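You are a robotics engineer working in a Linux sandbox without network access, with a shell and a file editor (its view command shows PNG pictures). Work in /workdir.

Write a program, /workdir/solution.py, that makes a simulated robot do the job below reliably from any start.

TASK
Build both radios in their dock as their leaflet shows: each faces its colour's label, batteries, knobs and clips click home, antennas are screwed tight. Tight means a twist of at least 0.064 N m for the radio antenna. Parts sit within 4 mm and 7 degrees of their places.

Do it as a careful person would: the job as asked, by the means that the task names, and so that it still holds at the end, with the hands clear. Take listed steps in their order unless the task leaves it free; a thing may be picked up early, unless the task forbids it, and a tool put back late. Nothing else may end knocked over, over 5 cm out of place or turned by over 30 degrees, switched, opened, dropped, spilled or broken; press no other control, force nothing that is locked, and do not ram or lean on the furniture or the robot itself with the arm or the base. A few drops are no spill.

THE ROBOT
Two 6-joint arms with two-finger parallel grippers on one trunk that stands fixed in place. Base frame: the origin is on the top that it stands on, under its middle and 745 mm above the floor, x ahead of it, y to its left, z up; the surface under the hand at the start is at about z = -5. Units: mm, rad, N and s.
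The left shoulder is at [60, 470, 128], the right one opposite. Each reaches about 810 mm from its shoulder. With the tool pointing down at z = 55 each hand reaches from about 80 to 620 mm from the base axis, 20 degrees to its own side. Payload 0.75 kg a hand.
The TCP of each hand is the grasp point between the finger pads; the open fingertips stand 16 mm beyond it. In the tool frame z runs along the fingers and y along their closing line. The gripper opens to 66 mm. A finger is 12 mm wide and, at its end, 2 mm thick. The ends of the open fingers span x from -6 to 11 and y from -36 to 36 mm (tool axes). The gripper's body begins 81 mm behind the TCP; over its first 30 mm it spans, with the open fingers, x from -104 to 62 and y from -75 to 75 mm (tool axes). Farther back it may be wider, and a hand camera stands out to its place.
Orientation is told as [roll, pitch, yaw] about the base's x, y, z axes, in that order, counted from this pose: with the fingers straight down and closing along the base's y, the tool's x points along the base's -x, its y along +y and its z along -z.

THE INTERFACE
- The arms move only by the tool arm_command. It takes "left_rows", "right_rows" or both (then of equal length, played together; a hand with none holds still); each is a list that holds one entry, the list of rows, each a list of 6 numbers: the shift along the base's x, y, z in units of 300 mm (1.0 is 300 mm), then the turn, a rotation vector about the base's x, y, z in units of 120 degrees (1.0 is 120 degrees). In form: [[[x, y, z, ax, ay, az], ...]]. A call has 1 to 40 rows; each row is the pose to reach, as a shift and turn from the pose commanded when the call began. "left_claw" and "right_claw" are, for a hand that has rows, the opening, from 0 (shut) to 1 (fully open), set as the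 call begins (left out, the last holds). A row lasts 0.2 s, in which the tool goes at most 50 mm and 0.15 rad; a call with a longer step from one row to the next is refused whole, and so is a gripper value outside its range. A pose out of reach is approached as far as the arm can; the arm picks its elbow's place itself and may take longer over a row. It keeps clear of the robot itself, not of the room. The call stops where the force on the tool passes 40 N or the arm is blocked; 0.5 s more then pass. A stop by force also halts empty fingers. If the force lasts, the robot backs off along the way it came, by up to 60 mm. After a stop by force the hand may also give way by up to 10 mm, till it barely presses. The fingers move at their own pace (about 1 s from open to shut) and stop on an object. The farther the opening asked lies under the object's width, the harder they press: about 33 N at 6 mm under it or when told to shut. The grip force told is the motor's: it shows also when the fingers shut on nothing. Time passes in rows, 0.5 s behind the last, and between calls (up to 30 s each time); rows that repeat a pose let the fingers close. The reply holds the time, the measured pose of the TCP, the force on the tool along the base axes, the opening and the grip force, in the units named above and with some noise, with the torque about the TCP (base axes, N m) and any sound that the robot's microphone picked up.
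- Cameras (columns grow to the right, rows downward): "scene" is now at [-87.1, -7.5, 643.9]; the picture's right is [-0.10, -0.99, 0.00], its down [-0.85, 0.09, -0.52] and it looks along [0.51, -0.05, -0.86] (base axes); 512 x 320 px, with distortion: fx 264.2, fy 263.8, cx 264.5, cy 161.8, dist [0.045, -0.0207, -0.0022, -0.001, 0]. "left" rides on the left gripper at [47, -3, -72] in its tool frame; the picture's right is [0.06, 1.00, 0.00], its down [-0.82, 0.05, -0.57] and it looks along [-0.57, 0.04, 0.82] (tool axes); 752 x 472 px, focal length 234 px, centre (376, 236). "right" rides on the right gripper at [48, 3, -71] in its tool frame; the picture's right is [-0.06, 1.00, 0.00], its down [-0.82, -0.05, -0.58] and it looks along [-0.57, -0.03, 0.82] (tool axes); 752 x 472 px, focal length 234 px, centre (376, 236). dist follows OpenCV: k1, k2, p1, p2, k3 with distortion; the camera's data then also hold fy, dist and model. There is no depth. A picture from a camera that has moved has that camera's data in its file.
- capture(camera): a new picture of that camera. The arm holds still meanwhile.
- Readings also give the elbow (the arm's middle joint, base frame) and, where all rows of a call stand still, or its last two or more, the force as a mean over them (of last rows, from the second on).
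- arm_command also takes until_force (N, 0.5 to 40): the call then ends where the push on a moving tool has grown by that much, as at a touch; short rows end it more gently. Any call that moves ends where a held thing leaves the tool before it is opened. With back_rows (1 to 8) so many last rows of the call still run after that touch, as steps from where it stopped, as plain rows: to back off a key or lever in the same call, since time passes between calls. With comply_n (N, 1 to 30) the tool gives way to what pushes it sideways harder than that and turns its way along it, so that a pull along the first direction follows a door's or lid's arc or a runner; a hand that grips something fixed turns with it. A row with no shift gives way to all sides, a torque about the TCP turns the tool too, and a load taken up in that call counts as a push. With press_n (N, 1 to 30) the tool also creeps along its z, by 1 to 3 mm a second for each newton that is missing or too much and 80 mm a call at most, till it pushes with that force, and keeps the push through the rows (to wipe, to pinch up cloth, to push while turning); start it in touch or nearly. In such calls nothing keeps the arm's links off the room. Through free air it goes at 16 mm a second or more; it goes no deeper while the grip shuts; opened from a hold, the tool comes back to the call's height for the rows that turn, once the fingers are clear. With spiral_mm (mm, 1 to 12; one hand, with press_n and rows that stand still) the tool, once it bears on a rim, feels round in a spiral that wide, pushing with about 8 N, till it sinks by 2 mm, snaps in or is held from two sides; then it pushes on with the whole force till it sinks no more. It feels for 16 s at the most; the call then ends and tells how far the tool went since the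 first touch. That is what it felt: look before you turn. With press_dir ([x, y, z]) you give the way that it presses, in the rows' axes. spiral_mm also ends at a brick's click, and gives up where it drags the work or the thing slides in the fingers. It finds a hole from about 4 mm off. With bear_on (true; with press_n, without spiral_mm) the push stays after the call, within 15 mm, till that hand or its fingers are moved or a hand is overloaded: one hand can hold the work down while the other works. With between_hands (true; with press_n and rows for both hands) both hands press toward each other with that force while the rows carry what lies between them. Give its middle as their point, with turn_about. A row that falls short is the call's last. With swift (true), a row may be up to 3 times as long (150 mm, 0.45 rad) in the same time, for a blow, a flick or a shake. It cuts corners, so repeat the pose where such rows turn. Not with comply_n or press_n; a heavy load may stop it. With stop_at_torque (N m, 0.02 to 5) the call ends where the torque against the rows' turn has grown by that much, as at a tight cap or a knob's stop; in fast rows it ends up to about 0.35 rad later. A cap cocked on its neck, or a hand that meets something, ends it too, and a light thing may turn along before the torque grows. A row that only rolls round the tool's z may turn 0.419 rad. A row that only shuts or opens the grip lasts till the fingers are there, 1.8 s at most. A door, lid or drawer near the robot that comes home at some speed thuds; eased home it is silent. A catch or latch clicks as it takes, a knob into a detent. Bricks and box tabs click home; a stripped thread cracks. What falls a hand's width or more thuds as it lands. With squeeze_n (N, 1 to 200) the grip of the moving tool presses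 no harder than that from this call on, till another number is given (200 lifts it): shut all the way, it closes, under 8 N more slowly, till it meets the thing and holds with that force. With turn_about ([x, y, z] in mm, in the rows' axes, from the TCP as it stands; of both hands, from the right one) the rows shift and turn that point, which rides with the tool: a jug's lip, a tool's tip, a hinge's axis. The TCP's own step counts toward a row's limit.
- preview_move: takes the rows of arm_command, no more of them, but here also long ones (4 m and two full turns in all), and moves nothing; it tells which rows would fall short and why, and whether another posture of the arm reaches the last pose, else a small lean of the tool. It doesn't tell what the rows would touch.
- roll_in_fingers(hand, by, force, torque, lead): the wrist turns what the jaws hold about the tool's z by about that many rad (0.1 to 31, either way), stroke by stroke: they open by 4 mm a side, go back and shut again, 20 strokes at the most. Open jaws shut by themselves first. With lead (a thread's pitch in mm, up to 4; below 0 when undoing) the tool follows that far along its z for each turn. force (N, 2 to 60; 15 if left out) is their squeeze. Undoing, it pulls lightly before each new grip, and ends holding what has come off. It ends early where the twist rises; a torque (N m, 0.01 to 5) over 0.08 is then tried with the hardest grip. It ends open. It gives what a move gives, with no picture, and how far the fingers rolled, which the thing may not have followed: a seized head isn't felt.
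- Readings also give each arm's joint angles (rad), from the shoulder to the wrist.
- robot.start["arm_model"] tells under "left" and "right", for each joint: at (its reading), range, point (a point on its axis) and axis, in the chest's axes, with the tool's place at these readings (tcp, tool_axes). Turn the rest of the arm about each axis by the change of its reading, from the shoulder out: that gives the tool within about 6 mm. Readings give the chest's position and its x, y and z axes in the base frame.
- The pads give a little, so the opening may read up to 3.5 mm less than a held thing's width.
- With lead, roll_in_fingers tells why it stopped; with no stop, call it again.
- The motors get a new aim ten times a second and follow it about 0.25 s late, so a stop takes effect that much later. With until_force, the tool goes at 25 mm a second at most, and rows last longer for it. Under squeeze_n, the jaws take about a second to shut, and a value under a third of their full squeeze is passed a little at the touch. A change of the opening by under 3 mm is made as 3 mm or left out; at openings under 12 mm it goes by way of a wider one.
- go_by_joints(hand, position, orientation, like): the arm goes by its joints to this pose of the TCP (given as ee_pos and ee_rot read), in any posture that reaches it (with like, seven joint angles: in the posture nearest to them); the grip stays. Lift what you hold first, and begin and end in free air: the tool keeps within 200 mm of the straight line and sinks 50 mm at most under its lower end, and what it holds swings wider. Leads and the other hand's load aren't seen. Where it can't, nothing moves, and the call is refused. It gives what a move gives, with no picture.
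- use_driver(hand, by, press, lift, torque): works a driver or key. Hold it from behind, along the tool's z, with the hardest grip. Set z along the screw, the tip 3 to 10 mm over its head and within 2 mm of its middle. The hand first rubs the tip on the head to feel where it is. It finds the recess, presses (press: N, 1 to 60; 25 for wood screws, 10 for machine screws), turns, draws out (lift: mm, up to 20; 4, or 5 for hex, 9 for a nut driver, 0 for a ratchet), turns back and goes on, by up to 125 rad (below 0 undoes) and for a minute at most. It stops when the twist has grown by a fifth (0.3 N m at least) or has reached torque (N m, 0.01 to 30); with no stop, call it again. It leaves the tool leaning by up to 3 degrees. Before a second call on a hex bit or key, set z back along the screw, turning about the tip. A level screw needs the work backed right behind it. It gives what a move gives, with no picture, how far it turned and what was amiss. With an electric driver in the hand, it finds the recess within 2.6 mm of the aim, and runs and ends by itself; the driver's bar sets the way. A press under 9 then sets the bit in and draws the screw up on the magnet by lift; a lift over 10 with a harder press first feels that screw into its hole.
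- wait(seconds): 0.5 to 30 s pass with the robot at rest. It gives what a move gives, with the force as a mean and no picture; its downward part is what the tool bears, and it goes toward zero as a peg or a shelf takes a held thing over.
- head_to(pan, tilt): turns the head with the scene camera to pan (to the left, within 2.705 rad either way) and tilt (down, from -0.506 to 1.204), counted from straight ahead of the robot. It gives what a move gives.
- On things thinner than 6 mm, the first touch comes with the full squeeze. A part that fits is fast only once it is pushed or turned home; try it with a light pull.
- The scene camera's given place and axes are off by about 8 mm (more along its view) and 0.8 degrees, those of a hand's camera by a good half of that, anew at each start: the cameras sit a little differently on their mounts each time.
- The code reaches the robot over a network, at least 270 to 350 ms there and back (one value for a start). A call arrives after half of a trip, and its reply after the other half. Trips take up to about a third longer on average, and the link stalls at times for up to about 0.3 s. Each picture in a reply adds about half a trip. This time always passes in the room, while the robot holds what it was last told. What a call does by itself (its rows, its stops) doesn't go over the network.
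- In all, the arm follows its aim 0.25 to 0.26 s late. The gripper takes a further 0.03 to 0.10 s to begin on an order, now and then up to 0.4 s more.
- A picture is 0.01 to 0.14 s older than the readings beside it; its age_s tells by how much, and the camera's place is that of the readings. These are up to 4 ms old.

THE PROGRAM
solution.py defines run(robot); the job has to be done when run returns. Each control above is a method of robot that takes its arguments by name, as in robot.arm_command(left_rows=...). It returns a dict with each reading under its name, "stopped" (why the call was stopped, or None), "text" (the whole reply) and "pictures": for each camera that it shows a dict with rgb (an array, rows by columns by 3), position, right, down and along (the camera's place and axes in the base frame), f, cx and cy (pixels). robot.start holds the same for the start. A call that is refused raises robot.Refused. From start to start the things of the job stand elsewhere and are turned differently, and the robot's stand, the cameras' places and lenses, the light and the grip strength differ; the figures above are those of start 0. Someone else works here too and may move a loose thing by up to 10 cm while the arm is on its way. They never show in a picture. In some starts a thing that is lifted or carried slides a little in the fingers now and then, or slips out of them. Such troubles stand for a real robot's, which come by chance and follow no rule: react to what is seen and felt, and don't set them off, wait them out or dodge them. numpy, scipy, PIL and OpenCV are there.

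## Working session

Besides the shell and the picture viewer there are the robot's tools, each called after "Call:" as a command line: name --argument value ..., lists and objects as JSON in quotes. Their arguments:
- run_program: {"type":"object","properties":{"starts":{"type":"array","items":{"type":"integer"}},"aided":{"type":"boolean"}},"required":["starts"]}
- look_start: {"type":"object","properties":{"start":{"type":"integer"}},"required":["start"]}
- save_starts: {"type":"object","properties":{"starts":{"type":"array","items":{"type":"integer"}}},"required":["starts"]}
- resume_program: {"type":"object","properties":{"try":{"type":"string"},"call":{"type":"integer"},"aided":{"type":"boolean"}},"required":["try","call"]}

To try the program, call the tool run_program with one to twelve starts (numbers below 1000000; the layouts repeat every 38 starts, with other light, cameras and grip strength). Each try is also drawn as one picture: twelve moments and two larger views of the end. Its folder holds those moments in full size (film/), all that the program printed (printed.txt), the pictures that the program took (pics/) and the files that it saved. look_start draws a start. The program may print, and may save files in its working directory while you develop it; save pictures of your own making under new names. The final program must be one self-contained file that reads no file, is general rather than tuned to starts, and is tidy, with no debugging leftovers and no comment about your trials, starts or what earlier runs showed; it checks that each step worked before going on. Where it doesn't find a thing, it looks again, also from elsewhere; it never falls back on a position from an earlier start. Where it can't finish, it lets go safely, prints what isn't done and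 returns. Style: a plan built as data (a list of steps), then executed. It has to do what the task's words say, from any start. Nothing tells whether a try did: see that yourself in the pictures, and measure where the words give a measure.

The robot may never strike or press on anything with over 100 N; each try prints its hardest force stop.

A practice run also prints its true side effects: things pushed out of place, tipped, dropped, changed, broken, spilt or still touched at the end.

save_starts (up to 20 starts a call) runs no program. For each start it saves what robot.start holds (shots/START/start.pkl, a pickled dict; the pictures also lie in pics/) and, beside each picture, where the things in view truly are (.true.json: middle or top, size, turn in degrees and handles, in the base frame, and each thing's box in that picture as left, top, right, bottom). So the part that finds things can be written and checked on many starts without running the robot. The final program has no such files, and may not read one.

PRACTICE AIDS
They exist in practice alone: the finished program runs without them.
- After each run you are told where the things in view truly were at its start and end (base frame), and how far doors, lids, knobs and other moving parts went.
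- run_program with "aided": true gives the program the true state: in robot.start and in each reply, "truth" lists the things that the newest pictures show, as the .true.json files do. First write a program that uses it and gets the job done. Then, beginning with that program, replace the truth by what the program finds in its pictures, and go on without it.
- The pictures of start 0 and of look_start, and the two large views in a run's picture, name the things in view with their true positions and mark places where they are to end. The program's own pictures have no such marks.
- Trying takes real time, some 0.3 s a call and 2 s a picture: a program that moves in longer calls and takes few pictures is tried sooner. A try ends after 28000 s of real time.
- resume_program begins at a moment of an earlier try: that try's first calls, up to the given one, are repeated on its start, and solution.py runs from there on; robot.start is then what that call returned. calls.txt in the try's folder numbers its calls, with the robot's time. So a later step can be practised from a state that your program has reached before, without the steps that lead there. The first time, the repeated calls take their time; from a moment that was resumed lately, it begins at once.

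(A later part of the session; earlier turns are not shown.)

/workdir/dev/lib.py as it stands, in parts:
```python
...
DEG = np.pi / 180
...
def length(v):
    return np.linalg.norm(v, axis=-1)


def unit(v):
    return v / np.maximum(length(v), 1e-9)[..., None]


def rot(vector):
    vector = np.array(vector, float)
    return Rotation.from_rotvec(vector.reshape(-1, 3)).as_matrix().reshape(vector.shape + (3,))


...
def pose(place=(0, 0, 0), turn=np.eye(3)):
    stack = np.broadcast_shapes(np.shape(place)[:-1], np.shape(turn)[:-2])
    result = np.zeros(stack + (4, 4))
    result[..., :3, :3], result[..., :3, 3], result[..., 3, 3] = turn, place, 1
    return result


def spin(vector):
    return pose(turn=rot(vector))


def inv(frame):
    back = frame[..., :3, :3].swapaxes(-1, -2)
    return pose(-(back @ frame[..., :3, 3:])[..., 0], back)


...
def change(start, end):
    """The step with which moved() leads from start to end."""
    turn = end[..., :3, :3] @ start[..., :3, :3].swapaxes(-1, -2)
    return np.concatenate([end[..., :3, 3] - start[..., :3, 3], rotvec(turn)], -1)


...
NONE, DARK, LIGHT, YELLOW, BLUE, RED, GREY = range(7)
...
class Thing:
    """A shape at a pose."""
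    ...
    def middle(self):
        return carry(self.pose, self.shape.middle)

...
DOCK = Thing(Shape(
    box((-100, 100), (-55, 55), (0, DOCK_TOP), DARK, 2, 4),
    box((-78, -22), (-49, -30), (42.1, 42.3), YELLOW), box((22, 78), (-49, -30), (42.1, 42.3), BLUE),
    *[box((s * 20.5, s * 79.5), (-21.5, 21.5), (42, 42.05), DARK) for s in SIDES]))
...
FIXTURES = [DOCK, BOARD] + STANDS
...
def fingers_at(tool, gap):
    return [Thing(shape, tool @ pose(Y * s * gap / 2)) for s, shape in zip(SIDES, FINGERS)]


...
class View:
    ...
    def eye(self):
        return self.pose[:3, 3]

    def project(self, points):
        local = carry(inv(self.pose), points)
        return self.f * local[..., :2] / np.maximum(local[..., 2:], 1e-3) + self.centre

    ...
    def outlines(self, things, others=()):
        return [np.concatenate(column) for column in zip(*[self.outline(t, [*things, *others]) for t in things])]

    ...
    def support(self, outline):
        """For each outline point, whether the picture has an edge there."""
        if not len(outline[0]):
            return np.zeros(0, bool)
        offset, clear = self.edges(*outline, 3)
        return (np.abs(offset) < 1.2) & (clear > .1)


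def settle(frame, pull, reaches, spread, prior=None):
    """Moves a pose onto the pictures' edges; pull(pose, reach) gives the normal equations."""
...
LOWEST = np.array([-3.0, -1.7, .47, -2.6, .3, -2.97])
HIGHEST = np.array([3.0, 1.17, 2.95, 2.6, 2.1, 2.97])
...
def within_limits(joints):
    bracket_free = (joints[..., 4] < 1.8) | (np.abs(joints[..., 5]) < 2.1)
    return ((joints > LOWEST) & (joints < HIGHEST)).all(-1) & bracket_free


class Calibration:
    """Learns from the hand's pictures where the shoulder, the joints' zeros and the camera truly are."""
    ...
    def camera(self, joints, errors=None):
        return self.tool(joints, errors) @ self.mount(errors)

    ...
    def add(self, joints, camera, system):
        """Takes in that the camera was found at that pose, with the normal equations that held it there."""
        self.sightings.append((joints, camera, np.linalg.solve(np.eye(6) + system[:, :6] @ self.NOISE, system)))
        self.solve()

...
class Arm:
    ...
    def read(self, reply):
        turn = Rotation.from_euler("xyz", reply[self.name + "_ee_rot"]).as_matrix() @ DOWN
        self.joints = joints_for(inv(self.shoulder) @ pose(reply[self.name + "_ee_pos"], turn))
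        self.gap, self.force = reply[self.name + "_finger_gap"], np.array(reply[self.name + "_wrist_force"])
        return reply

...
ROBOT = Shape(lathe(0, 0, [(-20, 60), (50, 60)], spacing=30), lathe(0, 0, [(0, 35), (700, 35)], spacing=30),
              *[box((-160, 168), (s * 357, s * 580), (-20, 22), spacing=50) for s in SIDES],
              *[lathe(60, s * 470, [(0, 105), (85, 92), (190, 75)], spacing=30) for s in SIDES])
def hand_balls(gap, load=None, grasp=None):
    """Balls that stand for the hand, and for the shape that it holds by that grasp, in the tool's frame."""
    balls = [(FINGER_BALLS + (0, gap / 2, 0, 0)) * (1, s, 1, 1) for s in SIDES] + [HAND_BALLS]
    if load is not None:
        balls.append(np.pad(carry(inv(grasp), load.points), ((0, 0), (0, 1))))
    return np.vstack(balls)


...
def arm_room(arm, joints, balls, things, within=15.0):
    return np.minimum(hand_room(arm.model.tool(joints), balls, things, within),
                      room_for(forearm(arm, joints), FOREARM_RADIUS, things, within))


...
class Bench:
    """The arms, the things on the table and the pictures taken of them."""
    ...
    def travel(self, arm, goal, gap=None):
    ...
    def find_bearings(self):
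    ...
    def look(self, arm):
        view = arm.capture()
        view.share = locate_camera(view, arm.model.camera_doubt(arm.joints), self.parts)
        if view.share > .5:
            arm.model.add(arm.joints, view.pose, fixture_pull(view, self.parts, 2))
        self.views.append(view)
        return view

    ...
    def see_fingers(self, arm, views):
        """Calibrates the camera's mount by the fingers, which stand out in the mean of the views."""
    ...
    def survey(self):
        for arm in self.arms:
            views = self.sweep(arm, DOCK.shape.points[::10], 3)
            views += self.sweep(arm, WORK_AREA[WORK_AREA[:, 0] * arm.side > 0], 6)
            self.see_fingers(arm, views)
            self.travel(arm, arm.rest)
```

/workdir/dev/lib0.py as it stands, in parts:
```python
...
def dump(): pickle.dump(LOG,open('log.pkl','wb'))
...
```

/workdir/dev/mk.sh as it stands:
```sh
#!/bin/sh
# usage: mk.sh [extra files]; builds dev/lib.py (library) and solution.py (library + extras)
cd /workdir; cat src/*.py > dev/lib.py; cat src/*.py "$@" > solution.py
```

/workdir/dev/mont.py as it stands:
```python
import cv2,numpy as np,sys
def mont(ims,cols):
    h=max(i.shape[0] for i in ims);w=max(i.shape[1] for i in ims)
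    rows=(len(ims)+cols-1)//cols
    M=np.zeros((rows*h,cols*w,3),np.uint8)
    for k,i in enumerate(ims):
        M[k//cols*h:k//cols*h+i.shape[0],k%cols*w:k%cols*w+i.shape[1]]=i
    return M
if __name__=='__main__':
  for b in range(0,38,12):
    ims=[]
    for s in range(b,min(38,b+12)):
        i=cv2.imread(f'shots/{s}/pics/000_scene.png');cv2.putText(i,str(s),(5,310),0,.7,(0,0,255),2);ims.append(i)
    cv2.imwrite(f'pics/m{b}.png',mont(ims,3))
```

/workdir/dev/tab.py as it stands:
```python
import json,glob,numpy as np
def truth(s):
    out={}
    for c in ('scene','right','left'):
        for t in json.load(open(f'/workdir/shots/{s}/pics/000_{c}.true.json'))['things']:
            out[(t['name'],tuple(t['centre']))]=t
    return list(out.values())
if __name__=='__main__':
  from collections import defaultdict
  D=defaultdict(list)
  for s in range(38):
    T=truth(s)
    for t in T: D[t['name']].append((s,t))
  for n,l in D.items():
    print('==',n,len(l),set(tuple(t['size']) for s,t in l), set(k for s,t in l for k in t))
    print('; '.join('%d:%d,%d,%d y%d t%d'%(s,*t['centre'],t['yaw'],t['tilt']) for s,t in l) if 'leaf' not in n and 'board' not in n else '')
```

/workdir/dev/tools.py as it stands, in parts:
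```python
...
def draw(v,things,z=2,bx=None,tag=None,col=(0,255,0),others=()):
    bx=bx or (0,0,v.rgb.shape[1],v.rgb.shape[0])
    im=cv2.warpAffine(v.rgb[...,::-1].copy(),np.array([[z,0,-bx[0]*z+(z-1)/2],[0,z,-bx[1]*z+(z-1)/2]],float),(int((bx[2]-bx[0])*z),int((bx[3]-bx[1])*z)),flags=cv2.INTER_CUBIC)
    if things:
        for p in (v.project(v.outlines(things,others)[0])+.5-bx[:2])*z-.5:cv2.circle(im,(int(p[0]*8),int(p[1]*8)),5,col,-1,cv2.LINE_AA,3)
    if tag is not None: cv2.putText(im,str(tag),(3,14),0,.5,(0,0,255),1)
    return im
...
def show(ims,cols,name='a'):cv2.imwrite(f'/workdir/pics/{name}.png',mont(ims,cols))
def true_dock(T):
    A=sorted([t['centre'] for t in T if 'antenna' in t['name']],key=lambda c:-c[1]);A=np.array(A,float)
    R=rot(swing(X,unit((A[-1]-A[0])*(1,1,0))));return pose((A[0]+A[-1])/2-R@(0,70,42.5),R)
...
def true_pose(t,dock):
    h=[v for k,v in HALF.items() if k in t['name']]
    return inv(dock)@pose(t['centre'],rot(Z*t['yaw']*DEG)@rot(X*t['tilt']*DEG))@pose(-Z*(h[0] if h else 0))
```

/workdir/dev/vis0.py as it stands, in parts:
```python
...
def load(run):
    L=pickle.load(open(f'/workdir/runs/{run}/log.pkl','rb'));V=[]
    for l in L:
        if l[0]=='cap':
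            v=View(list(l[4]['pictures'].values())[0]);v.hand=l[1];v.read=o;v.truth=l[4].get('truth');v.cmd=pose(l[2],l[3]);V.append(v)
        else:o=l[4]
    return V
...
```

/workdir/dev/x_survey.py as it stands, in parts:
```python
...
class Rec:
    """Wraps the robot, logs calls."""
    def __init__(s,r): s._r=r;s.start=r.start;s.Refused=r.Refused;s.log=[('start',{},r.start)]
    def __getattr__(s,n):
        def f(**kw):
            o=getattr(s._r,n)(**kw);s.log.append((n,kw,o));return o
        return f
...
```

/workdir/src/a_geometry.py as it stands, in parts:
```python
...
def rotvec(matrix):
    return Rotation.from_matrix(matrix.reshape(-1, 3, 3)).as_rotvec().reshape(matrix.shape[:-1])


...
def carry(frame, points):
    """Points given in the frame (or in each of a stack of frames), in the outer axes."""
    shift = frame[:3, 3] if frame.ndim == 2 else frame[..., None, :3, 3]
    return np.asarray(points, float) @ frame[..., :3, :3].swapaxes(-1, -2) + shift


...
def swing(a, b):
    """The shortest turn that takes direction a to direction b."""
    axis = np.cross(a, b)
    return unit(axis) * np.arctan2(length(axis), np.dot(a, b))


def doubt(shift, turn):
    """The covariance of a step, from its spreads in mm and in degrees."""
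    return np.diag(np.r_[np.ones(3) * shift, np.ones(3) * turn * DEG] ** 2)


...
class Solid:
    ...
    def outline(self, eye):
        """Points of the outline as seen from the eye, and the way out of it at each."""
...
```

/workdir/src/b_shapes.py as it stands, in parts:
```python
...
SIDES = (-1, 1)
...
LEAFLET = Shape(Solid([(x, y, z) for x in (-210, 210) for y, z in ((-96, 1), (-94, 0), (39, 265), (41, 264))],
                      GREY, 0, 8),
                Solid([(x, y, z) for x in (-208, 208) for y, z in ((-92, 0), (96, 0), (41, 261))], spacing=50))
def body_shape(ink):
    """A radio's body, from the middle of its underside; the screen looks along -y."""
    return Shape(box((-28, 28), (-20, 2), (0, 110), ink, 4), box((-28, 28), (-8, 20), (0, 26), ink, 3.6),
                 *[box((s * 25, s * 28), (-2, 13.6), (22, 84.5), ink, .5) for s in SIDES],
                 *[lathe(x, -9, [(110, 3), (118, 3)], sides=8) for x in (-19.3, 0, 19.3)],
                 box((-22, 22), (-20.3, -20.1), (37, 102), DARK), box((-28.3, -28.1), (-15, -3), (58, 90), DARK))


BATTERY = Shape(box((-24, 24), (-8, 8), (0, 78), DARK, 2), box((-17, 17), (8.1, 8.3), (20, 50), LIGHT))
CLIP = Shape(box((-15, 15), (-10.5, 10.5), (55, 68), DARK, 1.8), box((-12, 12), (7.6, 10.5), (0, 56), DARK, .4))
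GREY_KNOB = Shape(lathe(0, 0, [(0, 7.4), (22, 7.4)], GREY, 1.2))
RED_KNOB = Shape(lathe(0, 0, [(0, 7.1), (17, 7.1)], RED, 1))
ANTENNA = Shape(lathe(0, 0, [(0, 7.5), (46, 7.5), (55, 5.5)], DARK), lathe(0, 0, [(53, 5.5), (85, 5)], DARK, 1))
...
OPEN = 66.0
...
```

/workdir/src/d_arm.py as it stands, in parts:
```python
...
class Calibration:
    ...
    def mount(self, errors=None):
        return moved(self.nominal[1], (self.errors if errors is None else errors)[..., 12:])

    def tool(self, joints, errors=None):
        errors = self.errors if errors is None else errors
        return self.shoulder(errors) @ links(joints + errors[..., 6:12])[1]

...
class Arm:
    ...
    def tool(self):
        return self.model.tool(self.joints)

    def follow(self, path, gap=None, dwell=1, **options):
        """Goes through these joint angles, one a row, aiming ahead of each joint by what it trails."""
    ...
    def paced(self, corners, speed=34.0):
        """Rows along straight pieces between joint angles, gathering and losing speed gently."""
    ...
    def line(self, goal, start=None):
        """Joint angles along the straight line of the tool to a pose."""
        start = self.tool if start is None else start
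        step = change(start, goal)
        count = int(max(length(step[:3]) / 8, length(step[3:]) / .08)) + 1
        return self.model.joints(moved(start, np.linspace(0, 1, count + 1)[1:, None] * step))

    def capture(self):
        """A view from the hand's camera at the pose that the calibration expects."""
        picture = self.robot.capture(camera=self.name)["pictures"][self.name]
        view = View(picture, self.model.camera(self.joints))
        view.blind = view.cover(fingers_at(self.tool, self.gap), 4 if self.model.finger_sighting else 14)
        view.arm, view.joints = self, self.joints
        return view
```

```bash
cd /workdir && cat >> dev/tools.py <<'E'
class Fake:
    def __init__(s,start):s.start=start
    def capture(s,**k):return s.next
    def arm_command(s,**k):return s.start
def rebuild(run,upto=18):
    L=pickle.load(open(f'/workdir/runs/{run}/log.pkl','rb'));r=Fake(L[0][2]);b=Bench(r);b.truth={}
    for n,kw,o in L:
        if len(b.views)>=upto:break
        for t in o.get('truth') or []:b.truth[t['name'],tuple(np.round(np.array(t['centre'])/1))]=t
        r.next=o
        if n=='capture':
            if kw['camera']=='scene':b.find_bearings()
            else:
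                a=b.arms[kw['camera']=='right'];b.look(a);vs=[v for v in b.views if v.arm is a]
                if len(vs)==9:b.see_fingers(a,vs)
        else:
            for a in b.arms:a.read(o)
    T=[]
    for t in b.truth.values():
        if not any(t['name']==u['name'] and length(np.subtract(t['centre'],u['centre']))<14 for u in T):T.append(t)
    b.truth=T;b.D=true_dock(T)
    return b
E
cd dev; time python -c "
from tools import *
b=rebuild('012_start5')
for v in b.views:print(change(v.pose,v.arm.model.camera(v.joints))*[1,1,1,57,57,57],v.joints,v.eye)
for a in b.arms:print(a.model.errors/a.model.LOOSE,np.sqrt(np.diag(a.model.spread))/a.model.LOOSE)
show([draw(v,FIXTURES,.5,(0,0,752,340),i) for i,v in enumerate(b.views)]+[draw(a.mean_view,fingers_at(np.eye(4),66),1,(188,150,564,320)) for a in b.arms],4)
"
```

```text
[-0.09  0.25  0.13 -0.07  0.12 -0.  ] [-1.01  0.45  1.03 -0.03  1.64 -0.85] [-47.52 -37.91 263.58]
[-0.11  0.05 -0.06  0.02 -0.   -0.02] [-1.14  0.6   0.8   0.    1.67 -2.78] [ 59.34   1.78 263.46]
[ 0.03 -0.44  0.25  0.08  0.06 -0.02] [-1.22  0.4   1.16  0.23  1.45  0.96] [-63.71 -26.3  262.52]
[ 0.18  0.52 -0.99 -0.12 -0.02  0.01] [-0.63  0.    1.66 -0.02  1.36  2.51] [-272.6    87.62  277.37]
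[ 0.5   0.88 -0.43 -0.03  0.02 -0.03] [-0.64 -0.43  2.1   0.04  1.63  1.44] [-395.17  -93.9   276.27]
[-0.14  0.66  0.11 -0.06 -0.02 -0.05] [-0.86  0.34  1.25 -0.33  1.77 -2.18] [-64.97   0.98 258.19]
[-0.08 -0.04  0.15  0.01  0.04  0.03] [-0.23  0.1   1.58 -0.42  1.56 -2.73] [-332.98  128.68  262.38]
[-0.43 -0.25  0.19  0.03 -0.06  0.03] [-1.13 -0.51  2.23 -0.18  0.99 -2.53] [-165.07 -158.17  279.58]
[ 0.49 -0.3  -0.1  -0.04  0.   -0.02] [-0.8   0.42  1.13  0.19  1.75  2.  ] [-200.52  120.2   269.98]
[ 0.12 -0.93 -0.15  0.14 -0.02 -0.02] [ 1.14  0.43  1.09 -0.05  1.64 -0.1 ] [ 79.75 -40.15 258.58]
[ 0.56  2.24 -1.5  -0.46  0.03 -0.02] [ 0.82  0.63  0.78  0.53  1.72 -2.14] [ 28.28 118.02 248.96]
[-0.1   0.29  0.02 -0.04 -0.09 -0.02] [1.03 0.28 1.37 0.26 1.25 2.24] [  3.17 -34.94 269.68]
[-0.79  0.97 -0.47 -0.03 -0.01  0.01] [0.82 0.14 1.52 0.06 1.89 0.43] [218.86 -18.19 284.21]
[-0.09  0.38  0.41 -0.05 -0.06  0.01] [0.92 0.09 1.58 0.23 1.51 1.95] [105.74 -36.02 269.45]
[-0.07  0.02 -0.33  0.01  0.02 -0.02] [ 1.11 -0.52  2.18 -0.03  1.74 -0.23] [ 373.45 -125.86  274.87]
[-0.35  0.31 -0.37 -0.03 -0.01  0.  ] [ 0.7  -0.1   1.81 -0.26  1.33 -2.55] [247.11 120.46 279.28]
[-0.17 -0.26 -0.16  0.04 -0.03 -0.  ] [ 1.2  -0.35  2.04  0.1   1.61  1.07] [ 267.99 -178.52  268.98]
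[-0.36 -0.17  0.02 -0.05 -0.03  0.04] [ 1.05  0.41  1.1  -0.13  1.73  2.96] [ 21.21  28.91 261.95]
[-0.09  0.36 -0.04 -0.47  0.45 -1.67 -0.14 -0.12 -0.06  1.19 -0.66 -2.28  1.35 -1.35 -0.29 -0.55 -0.33 -0.38] [0.03 0.05 0.07 0.1  0.11 0.11 1.   0.18 0.15 0.02 0.07 0.06 0.04 0.05 0.06 0.07 0.07 0.14]
[-0.32 -0.48 -0.31  0.41 -0.47 -0.13 -0.01 -0.2   0.24 -0.39 -0.72 -0.31 -0.49  0.31 -0.19  0.24 -0.22 -0.16] [0.04 0.06 0.07 0.17 0.31 0.1  1.   0.43 0.16 0.03 0.07 0.06 0.04 0.05 0.06 0.08 0.07 0.12]
real	0m3.072s
user	0m2.603s
sys	0m0.626s
```

View /workdir/pics/a.png

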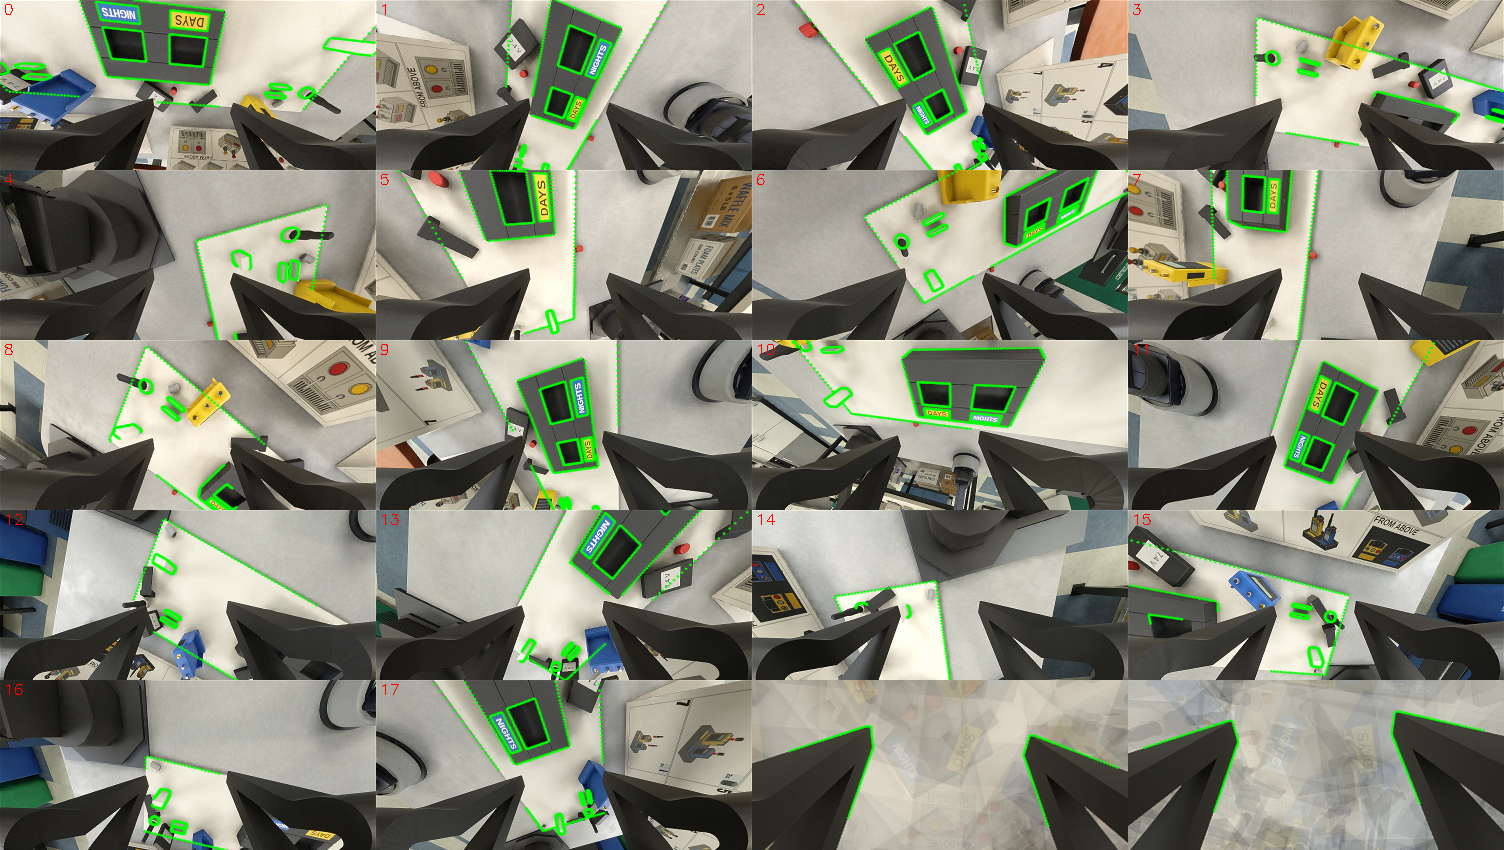

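```bash
cd /workdir && cat >> src/b_shapes.py <<'E'


# ---------------------------------------------------------------- kinds of parts and ways to hold them

PAD_X, TIP_Z = 3.5, 16.0  # the middle of the pads and the fingers' ends, in the tool's frame
Grip = namedtuple("Grip", "pose width cost")
Kind = namedtuple("Kind", "name shape ink grips round")


def grips(across, width, points, tilts, depths, cost=0.0):
    """Tool poses in a part's frame that pinch it at these points, from its top or tilted by some degrees."""
    found = []
    for (k, point), tilt, (n, depth), s in itertools.product(enumerate(points), tilts, enumerate(depths), SIDES):
        along = rot(across * tilt * DEG) @ -Z
        turn = np.stack([np.cross(s * across, along), s * across, along], 1)
        found.append(Grip(pose(point - turn @ (PAD_X, 0, TIP_Z - depth), turn), width, cost + .5 * (k + n)))
    return found


TILTS = [0] + [s * t for s in SIDES for t in (15, 30, 38, 45, 52, 60, 75, 90)]
BODY_GRIPS = (grips(Y, 22, [(0, -9, 94)], TILTS, [8]) + grips(X, 56, [(0, -9, 97), (0, -7, 60)], TILTS, [6])
              + grips(Y, 22, [(0, -9, 100)], TILTS, [2], 1))
YELLOW_BODY = Kind("yellow body", body_shape(YELLOW), YELLOW, BODY_GRIPS, False)
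BLUE_BODY = Kind("blue body", body_shape(BLUE), BLUE, BODY_GRIPS, False)
BATTERIES = Kind("battery", BATTERY, DARK, grips(X, 48, [(0, 1, 69), (0, 1, 62)], TILTS, [5, 2.5]), False)
CLIPS = Kind("clip", CLIP, DARK, grips(X, 30, [(0, 1, 62)], TILTS, [5, 2.5]), False)
GREY_KNOBS = Kind("grey knob", GREY_KNOB, GREY, grips(X, 14.8, [(0, 0, 12)], TILTS, [5, 2.5, 1]), True)
RED_KNOBS = Kind("red knob", RED_KNOB, RED, grips(X, 14.2, [(0, 0, 10)], TILTS, [5, 2.5, 1]), True)
ANTENNAS = Kind("antenna", ANTENNA, DARK, grips(X, 10.5, [(0, 0, 70)], TILTS, [10, 2]), True)


class Part(Thing):
    def __init__(self, kind, frame):
        super().__init__(kind.shape, frame)
        self.kind, self.views, self.fixed = kind, [], False
E
cat > src/h_planning.py <<'E'


# ---------------------------------------------------------------- choosing grasps

STAND_OFF = 50.0
SPINS = spin(Z * np.arange(0, 360, 15)[:, None] * DEG)


def backed(tool, by):
    return tool @ pose(-Z * by)


def lifted(tool, by):
    return pose(Z * by) @ tool


def opening(grip):
    return min(grip.width + 12, OPEN)


def levelled(frame):
    """A round part's pose, turned about its axis so that its x is level."""
    across = np.cross(Z, frame[:3, 2]) if abs(frame[2, 2]) < .98 else np.cross(Y, frame[:3, 2])
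    return pose(frame[:3, 3], np.stack([unit(across), np.cross(frame[:3, 2], unit(across)), frame[:3, 2]], 1))


def access_costs(arm, tools, gap, things):
    """For each tool pose, how awkward it is to come along the fingers and leave upward; inf if impossible."""
    costs = np.full(len(tools), np.inf)
    alive = np.flatnonzero(tools[:, 2, 2] < .1)
    stations = [tools, backed(tools, 12), backed(tools, 28), backed(tools, STAND_OFF), lifted(tools, 20), lifted(tools, 60)]
    if not len(alive):
        return costs
    joints = arm.model.joints(np.array(stations)[:, alive])
    good = within_limits(joints).all(0) & (np.abs(joints - joints[0]).max((0, 2)) < .8)
    alive, joints = alive[good], joints[:, good]
    room, balls = np.full(len(alive), 8.0), hand_balls(gap)
    for k in range(len(stations)):
        if (room > 1).any():
            room[room > 1] = np.minimum(room[room > 1], arm_room(arm, joints[k, room > 1], balls, things, 8))
    slack = np.minimum(joints - LOWEST, HIGHEST - joints).min((0, 2)) if len(alive) else 0
    awkward = 6 / np.maximum(room - .7, .1) + .1 / (slack + .08) + (1 + tools[alive, 2, 2]) * 2 + .6 / joints[0, :, 2]
    costs[alive] = np.where(room > 1, awkward, np.inf)
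    return costs


def grip_costs(arm, kind, frame, things, wanted=None):
    """For each grip of a part at that pose, the cost of the best tool pose, and that pose."""
    frames = levelled(frame) @ SPINS if kind.round else frame[None]
    tools = frames @ np.array([grip.pose for grip in kind.grips])[:, None]
    gaps, costs = np.array([opening(grip) for grip in kind.grips]), np.full(tools.shape[:2], np.inf)
    usable = (np.abs(tools[..., 2, 1]) < (.2 if kind.round else .75)) & (True if wanted is None else wanted[:, None])
    for gap in set(gaps):
        chosen = usable & (gaps == gap)[:, None]
        costs[chosen] = access_costs(arm, tools[chosen], gap, things)
    return costs.min(1), tools[np.arange(len(tools)), costs.argmin(1)]


Move = namedtuple("Move", "cost arm grip pick place")


def direct_move(bench, part, goal):
    moves = []
    for arm in bench.arms:
        things = bench.things(part)
        picking, picks = grip_costs(arm, part.kind, part.pose, things)
        placing, places = grip_costs(arm, part.kind, goal, things, np.isfinite(picking))
        costs = picking + placing + [grip.cost for grip in part.kind.grips]
        k = costs.argmin()
        moves.append(Move(costs[k], arm, part.kind.grips[k], picks[k], places[k]))
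    return min(moves, key=lambda move: move.cost)
E
cat >> dev/tools.py <<'E'
KN={'yellow radio body':YELLOW_BODY,'blue radio body':BLUE_BODY,'battery pack':BATTERIES,'belt clip':CLIPS,'grey channel knob':GREY_KNOBS,'red volume knob':RED_KNOBS,'radio antenna':ANTENNAS}
def true_bench(s):
    st=pickle.load(open(f'/workdir/shots/{s}/start.pkl','rb'));b=Bench(Fake(st));T=truth(s);D=true_dock(T)
    b.scenery+=[Thing(ROBOT,inv(D))]+[Thing(LEAFLET,true_pose(t,D)) for t in T if 'leaf' in t['name']]
    for a in b.arms:a.model=Calibration(inv(D)@a.shoulder,a.mount);a.joints=a.rest
    b.parts=[Part(KN[t['name']],true_pose(t,D)) for t in T if t['name'] in KN]
    return b
E
sh dev/mk.sh; cd dev; cat > t_plan.py <<'E'
from tools import *
SE=[(BATTERIES,(0,10,26+5)),(GREY_KNOBS,(0,-9,112)),(RED_KNOBS,(19.3,-9,112)),(CLIPS,(0,13,104-55+3)),(ANTENNAS,(-19.3,-9,112))]
for s in range(38):
    b=true_bench(s);out=[];t=time.time()
    jobs=[(YELLOW_BODY,pose((-50,0,17))),(BLUE_BODY,pose((50,0,17)))]+[(k,pose(np.add(p,(x,0,17)))) for k,p in SE for x in(-50,50)]
    for k,g in jobs:
        c=sorted([p for p in b.parts if p.kind is k and not p.fixed],key=lambda p:p.middle[0])
        if not c:out.append('   ?   ');continue
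        p=c[0];m=direct_move(b,p,g);p.fixed=True;p.pose=g
        out.append('%4.1f/%2d'%(m.cost,np.degrees(np.arccos(-m.place[2,2]*.99999))) if m.cost<99 else '  ---  ')
    print('%2d'%s,' '.join(out),'%.1f'%(time.time()-t))
E
python t_plan.py
```

```text
 0   ---     ---     ---     ---    6.5/75  6.5/75  3.4/15  3.5/15   ---     ---    2.7/15  3.2/30 4.1
 1   ---    2.8/ 0   ---     ---    6.8/52   ---    4.4/30  3.3/ 0   ---     ---    2.7/15  2.9/15 4.1
 2  2.7/15  2.8/15   ---     ---    6.2/60  5.9/75  5.5/30  3.2/ 0   ---     ---    2.8/15  2.8/15 4.5
 3  2.9/15  2.9/15   ---     ---   26.4/89   ---    3.6/15  3.5/15   ---     ---    2.7/15  3.2/30 5.3
 4  2.7/ 0  2.7/ 0   ---   13.0/30  6.1/75  7.8/75  3.4/ 0  3.5/15   ---     ---    2.8/15  2.8/15 4.9
 5  2.8/15  2.7/ 0   ---    5.5/15  6.0/75   ---    6.3/75  4.0/15   ---     ---    2.8/15  2.8/15 3.4
 6  2.6/ 0   ---     ---     ---    6.7/75   ---    3.3/ 0  3.3/ 0   ---     ---    2.7/15  2.9/15 4.4
 7  6.1/52   ---     ---     ---     ---    5.5/75  3.3/ 0  6.7/75   ---   15.8/15  2.7/15  2.8/15 5.9
 8  3.4/30  2.7/15   ---     ---    6.6/75  5.8/75  3.3/ 0  3.3/ 0   ---     ---    2.8/15  3.0/15 4.2
 9  2.6/ 0  2.8/15   ---     ---    6.2/75  7.4/89  3.6/15  3.6/15   ---     ---    2.7/15  2.9/15 4.4
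10  2.6/ 0  3.9/30   ---     ---    5.5/75   ---    3.2/ 0  9.8/89   ---     ---    2.7/15  3.2/30 3.3
11  2.9/15  2.6/ 0   ---     ---    9.7/89   ---    3.6/15  3.3/ 0   ---     ---    2.8/15  2.8/15 6.9
12  3.0/15   ---     ---     ---    6.1/52   ---    3.7/15  3.5/15   ---     ---    2.9/15  2.7/15 6.9
13  2.7/ 0  2.6/ 0  6.9/60   ---     ---     ---    3.3/ 0  5.8/75 16.3/15   ---    2.7/15  2.8/15 5.2
14   ---     ---     ---     ---    5.9/75   ---    3.3/ 0  3.7/15   ---     ---    2.7/15  2.9/15 4.4
15   ---     ---     ---     ---     ---    5.4/75  3.4/ 0  4.4/30   ---     ---    2.7/15  2.8/15 4.8
16  2.8/15  2.9/15   ---     ---    5.9/75  5.8/75  3.2/ 0  4.0/15   ---     ---    2.7/15  2.9/15 6.0
17  3.1/15   ---     ---     ---    6.1/75  5.9/75  3.2/ 0  3.2/ 0   ---     ---    2.7/15  2.8/15 10.9
18  2.8/ 0  2.6/ 0 12.7/75   ---   16.6/15  6.6/75   ---    3.5/ 0 15.4/15   ---    2.8/15  2.8/15 4.7
19  2.8/ 0  2.8/15   ---     ---     ---    6.1/75  3.6/15    ?      ---   15.7/15  2.8/15  2.8/15 4.9
20   ---    3.3/30  9.1/38   ---    6.0/60  5.4/75  3.5/15  3.3/ 0   ---     ---    2.8/15  2.8/15 7.5
21  3.1/15  2.6/ 0   ---    9.0/30  5.8/75   ---    4.4/15  5.8/75   ---     ---    2.8/15  2.8/15 3.2
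22  2.9/ 0  2.7/15   ---     ---     ---     ---    5.9/75  3.2/ 0   ---     ---    2.8/15  2.8/15 3.0
23  3.3/15  2.7/ 0   ---     ---    5.5/75  5.5/75  3.4/ 0  3.3/ 0   ---     ---    2.8/15  2.8/15 5.0
24  3.0/15  2.6/ 0   ---     ---    6.1/52   ---    4.0/15  3.1/ 0   ---     ---    3.2/30  2.7/15 4.4
25  2.6/ 0  2.7/ 0   ---     ---    6.0/75  6.4/75  8.0/75  3.2/ 0   ---     ---    2.7/15  2.8/15 5.0
26  6.6/38  2.6/ 0   ---     ---    7.2/75   ---    3.4/15 14.4/75   ---     ---    2.7/15  2.7/15 6.4
27  2.9/15  2.6/ 0  8.4/30   ---    6.3/75  6.2/75  3.8/15  3.3/ 0   ---     ---    2.8/15  2.8/15 5.6
28  2.7/ 0  3.0/15   ---     ---     ---    6.2/75  3.5/ 0  3.4/15   ---     ---    2.7/15  2.8/15 7.8
29  2.6/ 0  2.7/ 0   ---     ---    5.7/75   ---    4.5/ 0  3.2/ 0 15.3/15   ---    2.7/15  2.8/15 8.6
30   ---    2.7/ 0   ---     ---     ---    7.3/30  3.5/15  3.5/ 0   ---     ---    2.8/15  2.8/15 5.9
31  2.8/15  2.8/15   ---     ---     ---    5.5/75  3.7/15  3.1/ 0   ---   15.3/15  2.9/15  2.7/15 6.3
32  3.2/15  2.6/ 0   ---     ---     ---     ---    3.5/15  3.2/ 0   ---     ---    2.8/15  2.8/15 7.3
33  2.8/15  2.9/15  7.2/60   ---    5.8/75  6.4/45  3.2/15  3.5/15   ---     ---    2.7/15  2.7/15 7.6
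34  2.6/ 0  2.7/ 0   ---     ---    5.5/75 10.0/75  6.1/75   ---     ---     ---    2.7/15  2.8/15 4.7
35  2.8/15  2.7/ 0   ---     ---    6.3/75   ---    6.0/75  5.8/75   ---     ---    2.8/15  2.8/15 2.6
36  2.6/ 0  2.7/ 0   ---    7.0/60   ---     ---    3.4/ 0  3.4/ 0   ---     ---    2.7/15  2.8/15 7.9
37  2.7/ 0  2.9/15   ---     ---    5.7/75   ---    3.2/ 0  3.1/ 0   ---     ---    2.7/15  2.8/15 10.9
```

```bash
cd /workdir && python - <<'E'
p='src/d_arm.py';s=open(p).read()
s=s.replace('''    def capture(self):''','''    def slide(self, goal, speed=12.0, **options):
        return self.follow(self.paced(self.line(goal), speed), **options)

    def trim(self, goal, point, within=.35):
        """Brings a point of the tool to where the goal has it; the wrist, which sticks least, does the last bit."""
        target = carry(goal, point)
        for _ in range(5):
            miss = target - carry(self.tool, point)
            trace("trim", miss)
            if abs(miss[2]) > 1 or length(miss[:2]) > 2.5:
                joints = self.model.joints(goal)
            elif length(miss[:2]) > within:
                wrist = np.eye(6)[[3, 4]]
                slopes = (carry(self.model.tool(self.joints + 1e-3 * wrist), [point])[:, 0] - target + miss) / 1e-3
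                joints = self.joints + np.linalg.lstsq((slopes * (1, 1, .3)).T, miss * (1, 1, .3), rcond=.2)[0] @ wrist
            else:
                break
            self.follow([joints])

    def grip(self, gap, **options):
        return self.follow([self.joints], gap, dwell=5, **options)

    def capture(self):''')
open(p,'w').write(s)
E
cat >> src/a_geometry.py <<'E'


def trace(*what):  # DEBUG
    print(*[np.round(w, 2) if isinstance(w, (np.ndarray, float)) else w for w in what], file=open("trace.txt", "a"))  # DEBUG
E
cat > dev/x_aid.py <<'E'


import pickle
np.set_printoptions(precision=2,suppress=True,linewidth=200)
class Rec:
    """Wraps the robot, logs calls."""
    def __init__(s,r): s._r=r;s.start=r.start;s.Refused=r.Refused;s.log=[('start',{},r.start)]
    def __getattr__(s,n):
        def f(**kw):
            o=getattr(s._r,n)(**kw);s.log.append((n,kw,o))
            x=[l for l in o.get('text','').split('\n') if l and not l.startswith(('left','right','chest','head','time_s'))]
            if x and n!='capture':trace('  [%d %s]'%(len(s.log)-1,n),' | '.join(x)[:600])
            return o
        return f
def true_dock(T):
    A=sorted([t['centre'] for t in T if 'antenna' in t['name']],key=lambda c:-c[1]);A=np.array(A,float)
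    R=rot(swing(X,unit((A[-1]-A[0])*(1,1,0))));return pose((A[0]+A[-1])/2-R@(0,70,42.5),R)
HALF={'body':59,'battery':39,'clip':34,'grey':11,'red':8.5,'antenna':42.5,'leaflet':132.5}
def true_pose(t,dock):
    h=[v for k,v in HALF.items() if k in t['name']]
    return inv(dock)@pose(t['centre'],rot(Z*t['yaw']*DEG)@rot(X*t['tilt']*DEG))@pose(-Z*(h[0] if h else 0))
KN={'yellow radio body':YELLOW_BODY,'blue radio body':BLUE_BODY,'battery pack':BATTERIES,'belt clip':CLIPS,'grey channel knob':GREY_KNOBS,'red volume knob':RED_KNOBS,'radio antenna':ANTENNAS}
def use_truth(b):
    T=[]
    for n,kw,o in b.robot.log:
        for t in o.get('truth') or []:
            if not any(t['name']==u['name'] and length(np.subtract(t['centre'],u['centre']))<14 for u in T):T.append(t)
    b.D=true_dock(T)
    b.scenery[-2:]=[Thing(LEAFLET,true_pose(t,b.D)) for t in T if 'leaf' in t['name']]
    b.parts=[Part(KN[t['name']],true_pose(t,b.D)) for t in T if t['name'] in KN]
    for p in b.parts:p.views=list(b.views)
def tell(b,part):
    T=[t for t in b.robot.log[-1][2].get('truth') or [] if KN.get(t['name']) is part.kind]
    if T:
        t=min(T,key=lambda t:length(true_pose(t,b.D)[:3,3]-part.pose[:3,3]))
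        trace('   truth',part.kind.name,true_pose(t,b.D)[:3,3],'tilt',t['tilt'],'rv',rotvec(true_pose(t,b.D)[:3,:3])/DEG,'| est',part.pose[:3,3],rotvec(part.pose[:3,:3])/DEG if not part.kind.round else part.pose[:3,2]/DEG)
def save(b,name):
    pickle.dump(dict(D=b.D,models=[(a.model,a.lead) for a in b.arms],scenery=[t.pose for t in b.scenery[-3:]],parts=[(p.kind.name,p.pose,p.fixed) for p in b.parts]),open(name,'wb'));trace('saved',name,'at call',len(b.robot.log)-1)
def refine(b,part,reaches=(4,3,2,2),spread=doubt(3,3)):
    def pull(frame,reach):
        part.pose=frame
        return sum(v.pull(v.outline(part,b.things()),frame[:3,3],reach) for v in part.views)
    part.pose=settle(part.pose,pull,reaches,spread)
PINCH=np.array([PAD_X,0,10.])
def in_hand(b,arm):
    part=arm.load;part.pose=arm.tool@inv(arm.grasp)
    view=b.look(arm);seen=view.pose;view.pose=arm.model.mount()
    held=Thing(part.shape);off=inv(pose(PINCH))@inv(arm.grasp0)
    def pull(frame,reach):
        held.pose=frame@off
        return view.pull(view.outline(held),frame[:3,3],reach)
    f=settle(inv(arm.grasp)@inv(off),pull,(10,7,5,3,2,2),doubt((1.5,.4,1.5),(1.5,5,1.5)),pose(PINCH))
    held.pose=f@off;sup=view.support(view.outline(held))
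    trace('in hand',change(pose(PINCH),f)*[1,1,1,57,57,57],'support',sup.mean(),len(sup),'gap',arm.gap,'cam',change(arm.model.camera(arm.joints),seen)*[1,1,1,57,57,57],view.share)
    arm.grasp=inv(held.pose);view.pose=seen;part.pose=seen@inv(arm.model.mount())@held.pose
    shot(b,view,[part]+[p for p in b.parts if p.fixed]+[DOCK]);tell(b,part)
    return view
def shot(b,v,things):
    z=2;im=cv2.resize(v.rgb[...,::-1],None,fx=z,fy=z,interpolation=cv2.INTER_CUBIC)
    for p in (v.project(v.outlines(things,b.parts)[0])+.5)*z-.5:cv2.circle(im,(int(p[0]*8),int(p[1]*8)),5,(0,255,0),-1,cv2.LINE_AA,3)
    cv2.imwrite('v%04d.jpg'%(len(b.robot.log)-1),im)
def take(b,part,goal):
    k=part.kind;part.kind=k._replace(grips=[g for g in k.grips if g.pose[2,2]<-.99]);m=direct_move(b,part,goal);part.kind=k
    arm=m.arm;trace('== take',k.name,arm.name,m.cost,m.grip.width)
    old=part.pose;b.travel(arm,arm.model.joints(backed(m.pick,STAND_OFF)),OPEN)
    v=b.look(arm);part.views.append(v);refine(b,part);shot(b,v,[part]);tell(b,part)
    pick=pose(part.middle-carry(old,part.shape.middle))@m.pick if k.round else part.pose@m.grip.pose
    arm.slide(backed(pick,30),gap=opening(m.grip));arm.trim(backed(pick,30),PINCH,1)
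    arm.slide(pick,6);arm.trim(pick,PINCH)
    o=arm.grip(0);trace('gap',arm.gap,o[arm.name+'_finger_force'])
    arm.load=part;arm.grasp=arm.grasp0=m.grip.pose
    arm.slide(lifted(pick,60));in_hand(b,arm)
    return arm,m.place@inv(m.grip.pose),m
def hover(b,arm,goal,h):
    part=arm.load
    b.travel(arm,arm.model.joints(lifted(goal,h+25)@arm.grasp));in_hand(b,arm)
    t=lifted(goal,h)@arm.grasp;arm.slide(t,6);v=in_hand(b,arm)
    t=arm.tool@arm.model.mount()@inv(v.pose)@lifted(goal,h)@arm.grasp
    arm.trim(t,inv(arm.grasp)[:3,3],.3);return t
def state(arm,tag=''):
    trace(tag,'bottom',(arm.tool@inv(arm.grasp))[:3,3] if arm.load else carry(arm.tool,[PAD_X,0,16]),'F',arm.force,'gap',arm.gap)
def letgo(b,arm,m):
    part=arm.load;part.pose=arm.tool@inv(arm.grasp);arm.grip(opening(m.grip));arm.load=None
    arm.slide(backed(arm.tool,STAND_OFF));arm.grip(OPEN)
    v=b.look(arm);part.views=[v];part.fixed=True;refine(b,part,(8,6,4,3,2,2));shot(b,v,[part]);tell(b,part)
E
cat > dev/x1.py <<'E'
def run(robot):
    robot=Rec(robot)
    try:
        b=Bench(robot);b.find_bearings();b.survey();use_truth(b)
        for p in b.parts:refine(b,p)
        for kind,x in((YELLOW_BODY,-50),(BLUE_BODY,50)):
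            part=[p for p in b.parts if p.kind is kind][0]
            arm,goal,m=take(b,part,pose((x,0,17)))
            t=hover(b,arm,goal,25+4);state(arm)
            if x<0:
                for d in(6,12,18,24,30,36,42):
                    o=arm.slide(lifted(t,-d),3,until_force=12);state(arm,d)
                    if o['stopped']:break
            else:
                o=arm.follow([arm.joints],dwell=20,press_n=8);state(arm,'press')
            in_hand(b,arm);letgo(b,arm,m);b.travel(arm,arm.rest)
        save(b,'state.pkl')
    finally:
        pickle.dump(robot.log,open('log.pkl','wb'))
E
sh dev/mk.sh dev/x_aid.py dev/x1.py
```

```text
(no output)
```

Call:
run_program --starts '[5]' --aided true

```text
start 5: the program crashed; ended at 248 s after 109 calls; force stops 0; side effects: none; picture: runs/013_start5/film.png
truly, at the start (base frame, mm): yellow radio body middle [437.0, 197.0, 62.0], turned -18.0 degrees; blue radio body middle [361.0, -205.0, 62.0], turned 43.0 degrees; battery pack middle [400.0, -39.0, 11.0], turned -42.0 degrees; grey channel knob middle [431.0, 271.0, 10.0], turned 45.0 degrees; red volume knob middle [190.0, 152.0, 0.0], turned -94.0 degrees; belt clip middle [416.0, 80.0, 7.0], turned 33.0 degrees; radio antenna middle [404.0, 329.0, 46.0], turned -97.0 degrees; battery pack middle [347.0, -315.0, 42.0], turned 40.0 degrees; grey channel knob middle [156.0, -344.0, 10.0], turned -26.0 degrees; red volume knob middle [385.0, 9.0, 12.0], turned -61.0 degrees; belt clip middle [270.0, -362.0, 7.0], turned 111.0 degrees; radio antenna middle [321.0, -356.0, 46.0], turned -97.0 degrees; radio leaflet middle [549.0, -313.0, 126.0], turned -93.0 degrees; sauce pump leaflet middle [632.0, 180.0, 126.0], turned -97.0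 degrees
truly, at the end (base frame, mm): yellow radio body middle [300.0, 44.0, 82.0], turned -97.0 degrees; blue radio body middle [288.0, -54.0, 82.0], turned -97.0 degrees; battery pack middle [400.0, -39.0, 11.0], turned -42.0 degrees; grey channel knob middle [431.0, 271.0, 10.0], turned 45.0 degrees; red volume knob middle [190.0, 152.0, 0.0], turned -94.0 degrees; belt clip middle [416.0, 80.0, 7.0], turned 33.0 degrees; radio antenna middle [404.0, 329.0, 46.0], turned -97.0 degrees; battery pack middle [347.0, -315.0, 42.0], turned 40.0 degrees; grey channel knob middle [156.0, -344.0, 10.0], turned -26.0 degrees; red volume knob middle [385.0, 9.0, 12.0], turned -61.0 degrees; belt clip middle [270.0, -362.0, 7.0], turned 111.0 degrees; radio antenna middle [321.0, -356.0, 46.0], turned -97.0 degrees; radio leaflet middle [549.0, -313.0, 126.0], turned -93.0 degrees
Traceback (most recent call last):
  File "solution.py", line 1057, in run
    save(b,'state.pkl')
    ~~~~^^^^^^^^^^^^^^^
  File "solution.py", line 993, in save
    pickle.dump(dict(D=b.D,models=[(a.model,a.lead) for a in b.arms],scenery=[t.pose for t in b.scenery[-3:]],parts=[(p.kind.name,p.pose,p.fixed) for p in b.parts]),open(name,'wb'));trace('saved',name,'at call',len(b.robot.log)-1)
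    ~~~~~~~~~~~^^^^^^^^^^^^^^^^^^^^^^^^^^^^^^^^^^^^^^^^^^^^^^^^^^^^^^^^^^^^^^^^^^^^^^^^^^^^^^^^^^^^^^^^^^^^^^^^^^^^^^^^^^^^^^^^^^^^^^^^^^^^^^^^^^^^^^^^^^^^^^^^^^^^^^^^^^^^^^^^^^^^^^
_pickle.PicklingError: Can't pickle <class '<run_path>.Calibration'>: import of module '<run_path>' failed
```

```bash
cd /workdir; cat runs/013_start5/trace.txt
```

```text
== take yellow body left 2.88 56
   truth yellow body [-217.93  118.64   -0.5 ] tilt 0 rv [ 0.    0.   78.91] | est [-218.45  118.22    0.25] [ 0.14  0.06 79.14]
trim [-2.78 -2.71  2.22]
trim [1.32 0.78 3.06]
trim [-0.8   1.2   1.16]
trim [-0.86  0.91  0.41]
trim [ 0.49 -2.76  0.57]
trim [-0.57 -0.45  0.95]
trim [2.23 1.19 2.86]
trim [-0.84 -1.34 -0.54]
trim [ 0.34 -0.74 -1.7 ]
trim [ 0.01  0.71 -0.54]
gap 55.4 29.7
in hand [-0.22  0.13 -1.38 -0.56 -0.23  0.07] support 0.93 118 gap 55.4 cam [-0.06  0.05  0.13 -0.02 -0.03 -0.03] 0.99
   truth yellow body [-217.81  117.65   58.5 ] tilt 0 rv [ 0.    0.   78.91] | est [-218.05  118.52   59.18] [ 0.15 -0.25 79.41]
in hand [-0.16  0.13 -2.02 -0.53 -0.17  0.17] support 1.0 118 gap 55.4 cam [ 0.01 -0.07 -0.05 -0.04  0.02  0.  ] 0.97
   truth yellow body [-50.32  -1.07  69.5 ] tilt 0 rv [ 0.    0.   -0.09] | est [-50.33  -1.23  70.93] [-0.56  0.09 -0.19]
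in hand [-0.2   0.08 -1.93 -0.57 -0.19 -0.1 ] support 1.0 117 gap 55.4 cam [ 0.   -0.12  0.04 -0.03  0.03  0.  ] 0.98
   truth yellow body [-50.32  -1.07  43.5 ] tilt 0 rv [ 0.    0.   -0.09] | est [-50.1   -0.66  44.9 ] [-0.35 -0.09  0.19]
trim [0.1  0.66 1.1 ]
trim [ 1.92 -0.84 -0.03]
trim [-0.73 -0.98 -0.69]
trim [-0.92  2.52 -1.31]
trim [0.67 0.81 1.82]
 bottom [-51.31  -0.96  46.12] F [-4.3  8.8 -4.6] gap 55.4
6 bottom [-50.61  -1.03  39.22] F [ 1.5 -1.6  1.5] gap 55.4
12 bottom [-49.83   0.21  32.93] F [ 1.2 -2.3  0.8] gap 55.4
18 bottom [-49.67  -0.58  28.  ] F [ 5.5 -9.7 -0.2] gap 55.4
24 bottom [-49.81  -0.61  20.67] F [ 1.4 -2.1  2.8] gap 55.4
30 bottom [-49.51   1.18  20.61] F [ 0.6 -3.3 15.3] gap 55.4
36 bottom [-47.97   2.65  20.13] F [-0.4  1.1 22.5] gap 55.4
  [74 arm_command] stopped in row 6 (left hand): the force on the tool changed by as much as was asked; the commanded pose now lies on the row's line, as far along as the tool got
42 bottom [-46.92   2.61  19.93] F [-3.2  3.3 -1.4] gap 55.4
in hand [-0.29  0.1  -2.4   0.59 -1.37 -0.28] support 0.81 118 gap 55.4 cam [ 0.03  0.01  0.2   0.01 -0.01 -0.04] 0.99
   truth yellow body [-49.56   1.04  19.5 ] tilt 0 rv [ 0.    0.   -0.09] | est [-48.85   0.51  20.41] [-0.33 -0.11  0.55]
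   truth yellow body [-49.56   1.04  19.5 ] tilt 0 rv [ 0.    0.   -0.09] | est [-48.79   0.56  20.83] [-0.32 -0.03  0.48]
== take blue body right 2.76 56
   truth blue body [190.29  91.55  -0.5 ] tilt 0 rv [  0.     0.   139.91] | est [189.96  91.82  -0.18] [ -0.1    0.48 140.16]
trim [ 1.87 -0.7   2.97]
trim [2.38 0.57 1.37]
trim [ 1.32 -0.29 -1.82]
trim [ 0.43 -0.43 -1.33]
trim [-0.27  0.97  0.78]
trim [-0.91  1.11  1.83]
trim [ 2.69 -1.46 -4.61]
trim [-2.12  1.94  1.73]
trim [1.04 0.64 0.53]
trim [-0.38 -0.59  0.62]
gap 55.4 30.3
in hand [-0.53  0.04 -1.39 -0.62 -0.71  0.36] support 0.97 124 gap 55.4 cam [-0.03  0.12 -0.    0.02 -0.    0.  ] 0.62
   truth blue body [191.04  93.65  60.5 ] tilt 0 rv [  0.     0.   139.91] | est [191.22  93.81  60.69] [ -0.17  -0.36 139.68]
in hand [-0.56  0.01 -1.79 -0.73 -0.58  0.23] support 1.0 123 gap 55.4 cam [-0.1  -0.12 -0.01 -0.03  0.01  0.02] 0.88
   truth blue body [51.28  2.22 68.54] tilt 2 rv [ 2.   -0.   -0.09] | est [53.33  0.15 69.56] [-0.29 -1.82  0.19]
in hand [-0.64  0.09 -1.7  -0.72 -0.53  0.47] support 1.0 123 gap 55.4 cam [-0.16 -0.21 -0.11 -0.02 -0.02 -0.03] 0.84
   truth blue body [49.29  0.95 37.51] tilt 1 rv [ 1.   -0.   -0.09] | est [50.6   0.44 38.94] [-0.24 -0.91 -0.52]
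trim [-0.59 -0.44  7.06]
trim [-0.07 -0.18 -0.34]
 bottom [50.2   0.46 46.43] F [ 4.1  8.1 -0.9] gap 55.4
press bottom [49.26  2.04 21.56] F [ 0.7 -0.4  9.5] gap 55.4
in hand [-0.57 -0.01 -1.82 -0.9  -1.06  0.12] support 0.82 123 gap 55.4 cam [-0.14 -0.12 -0.18 -0.01 -0.   -0.03] 0.8
   truth blue body [50.16  2.06 20.51] tilt 1 rv [ 1.   -0.   -0.09] | est [49.24  1.06 21.39] [-0.07  0.97  0.24]
   truth blue body [49.17  0.91 19.5 ] tilt 0 rv [ 0.    0.   -0.09] | est [49.6   0.76 21.29] [-0.28 -0.07  0.23]
```

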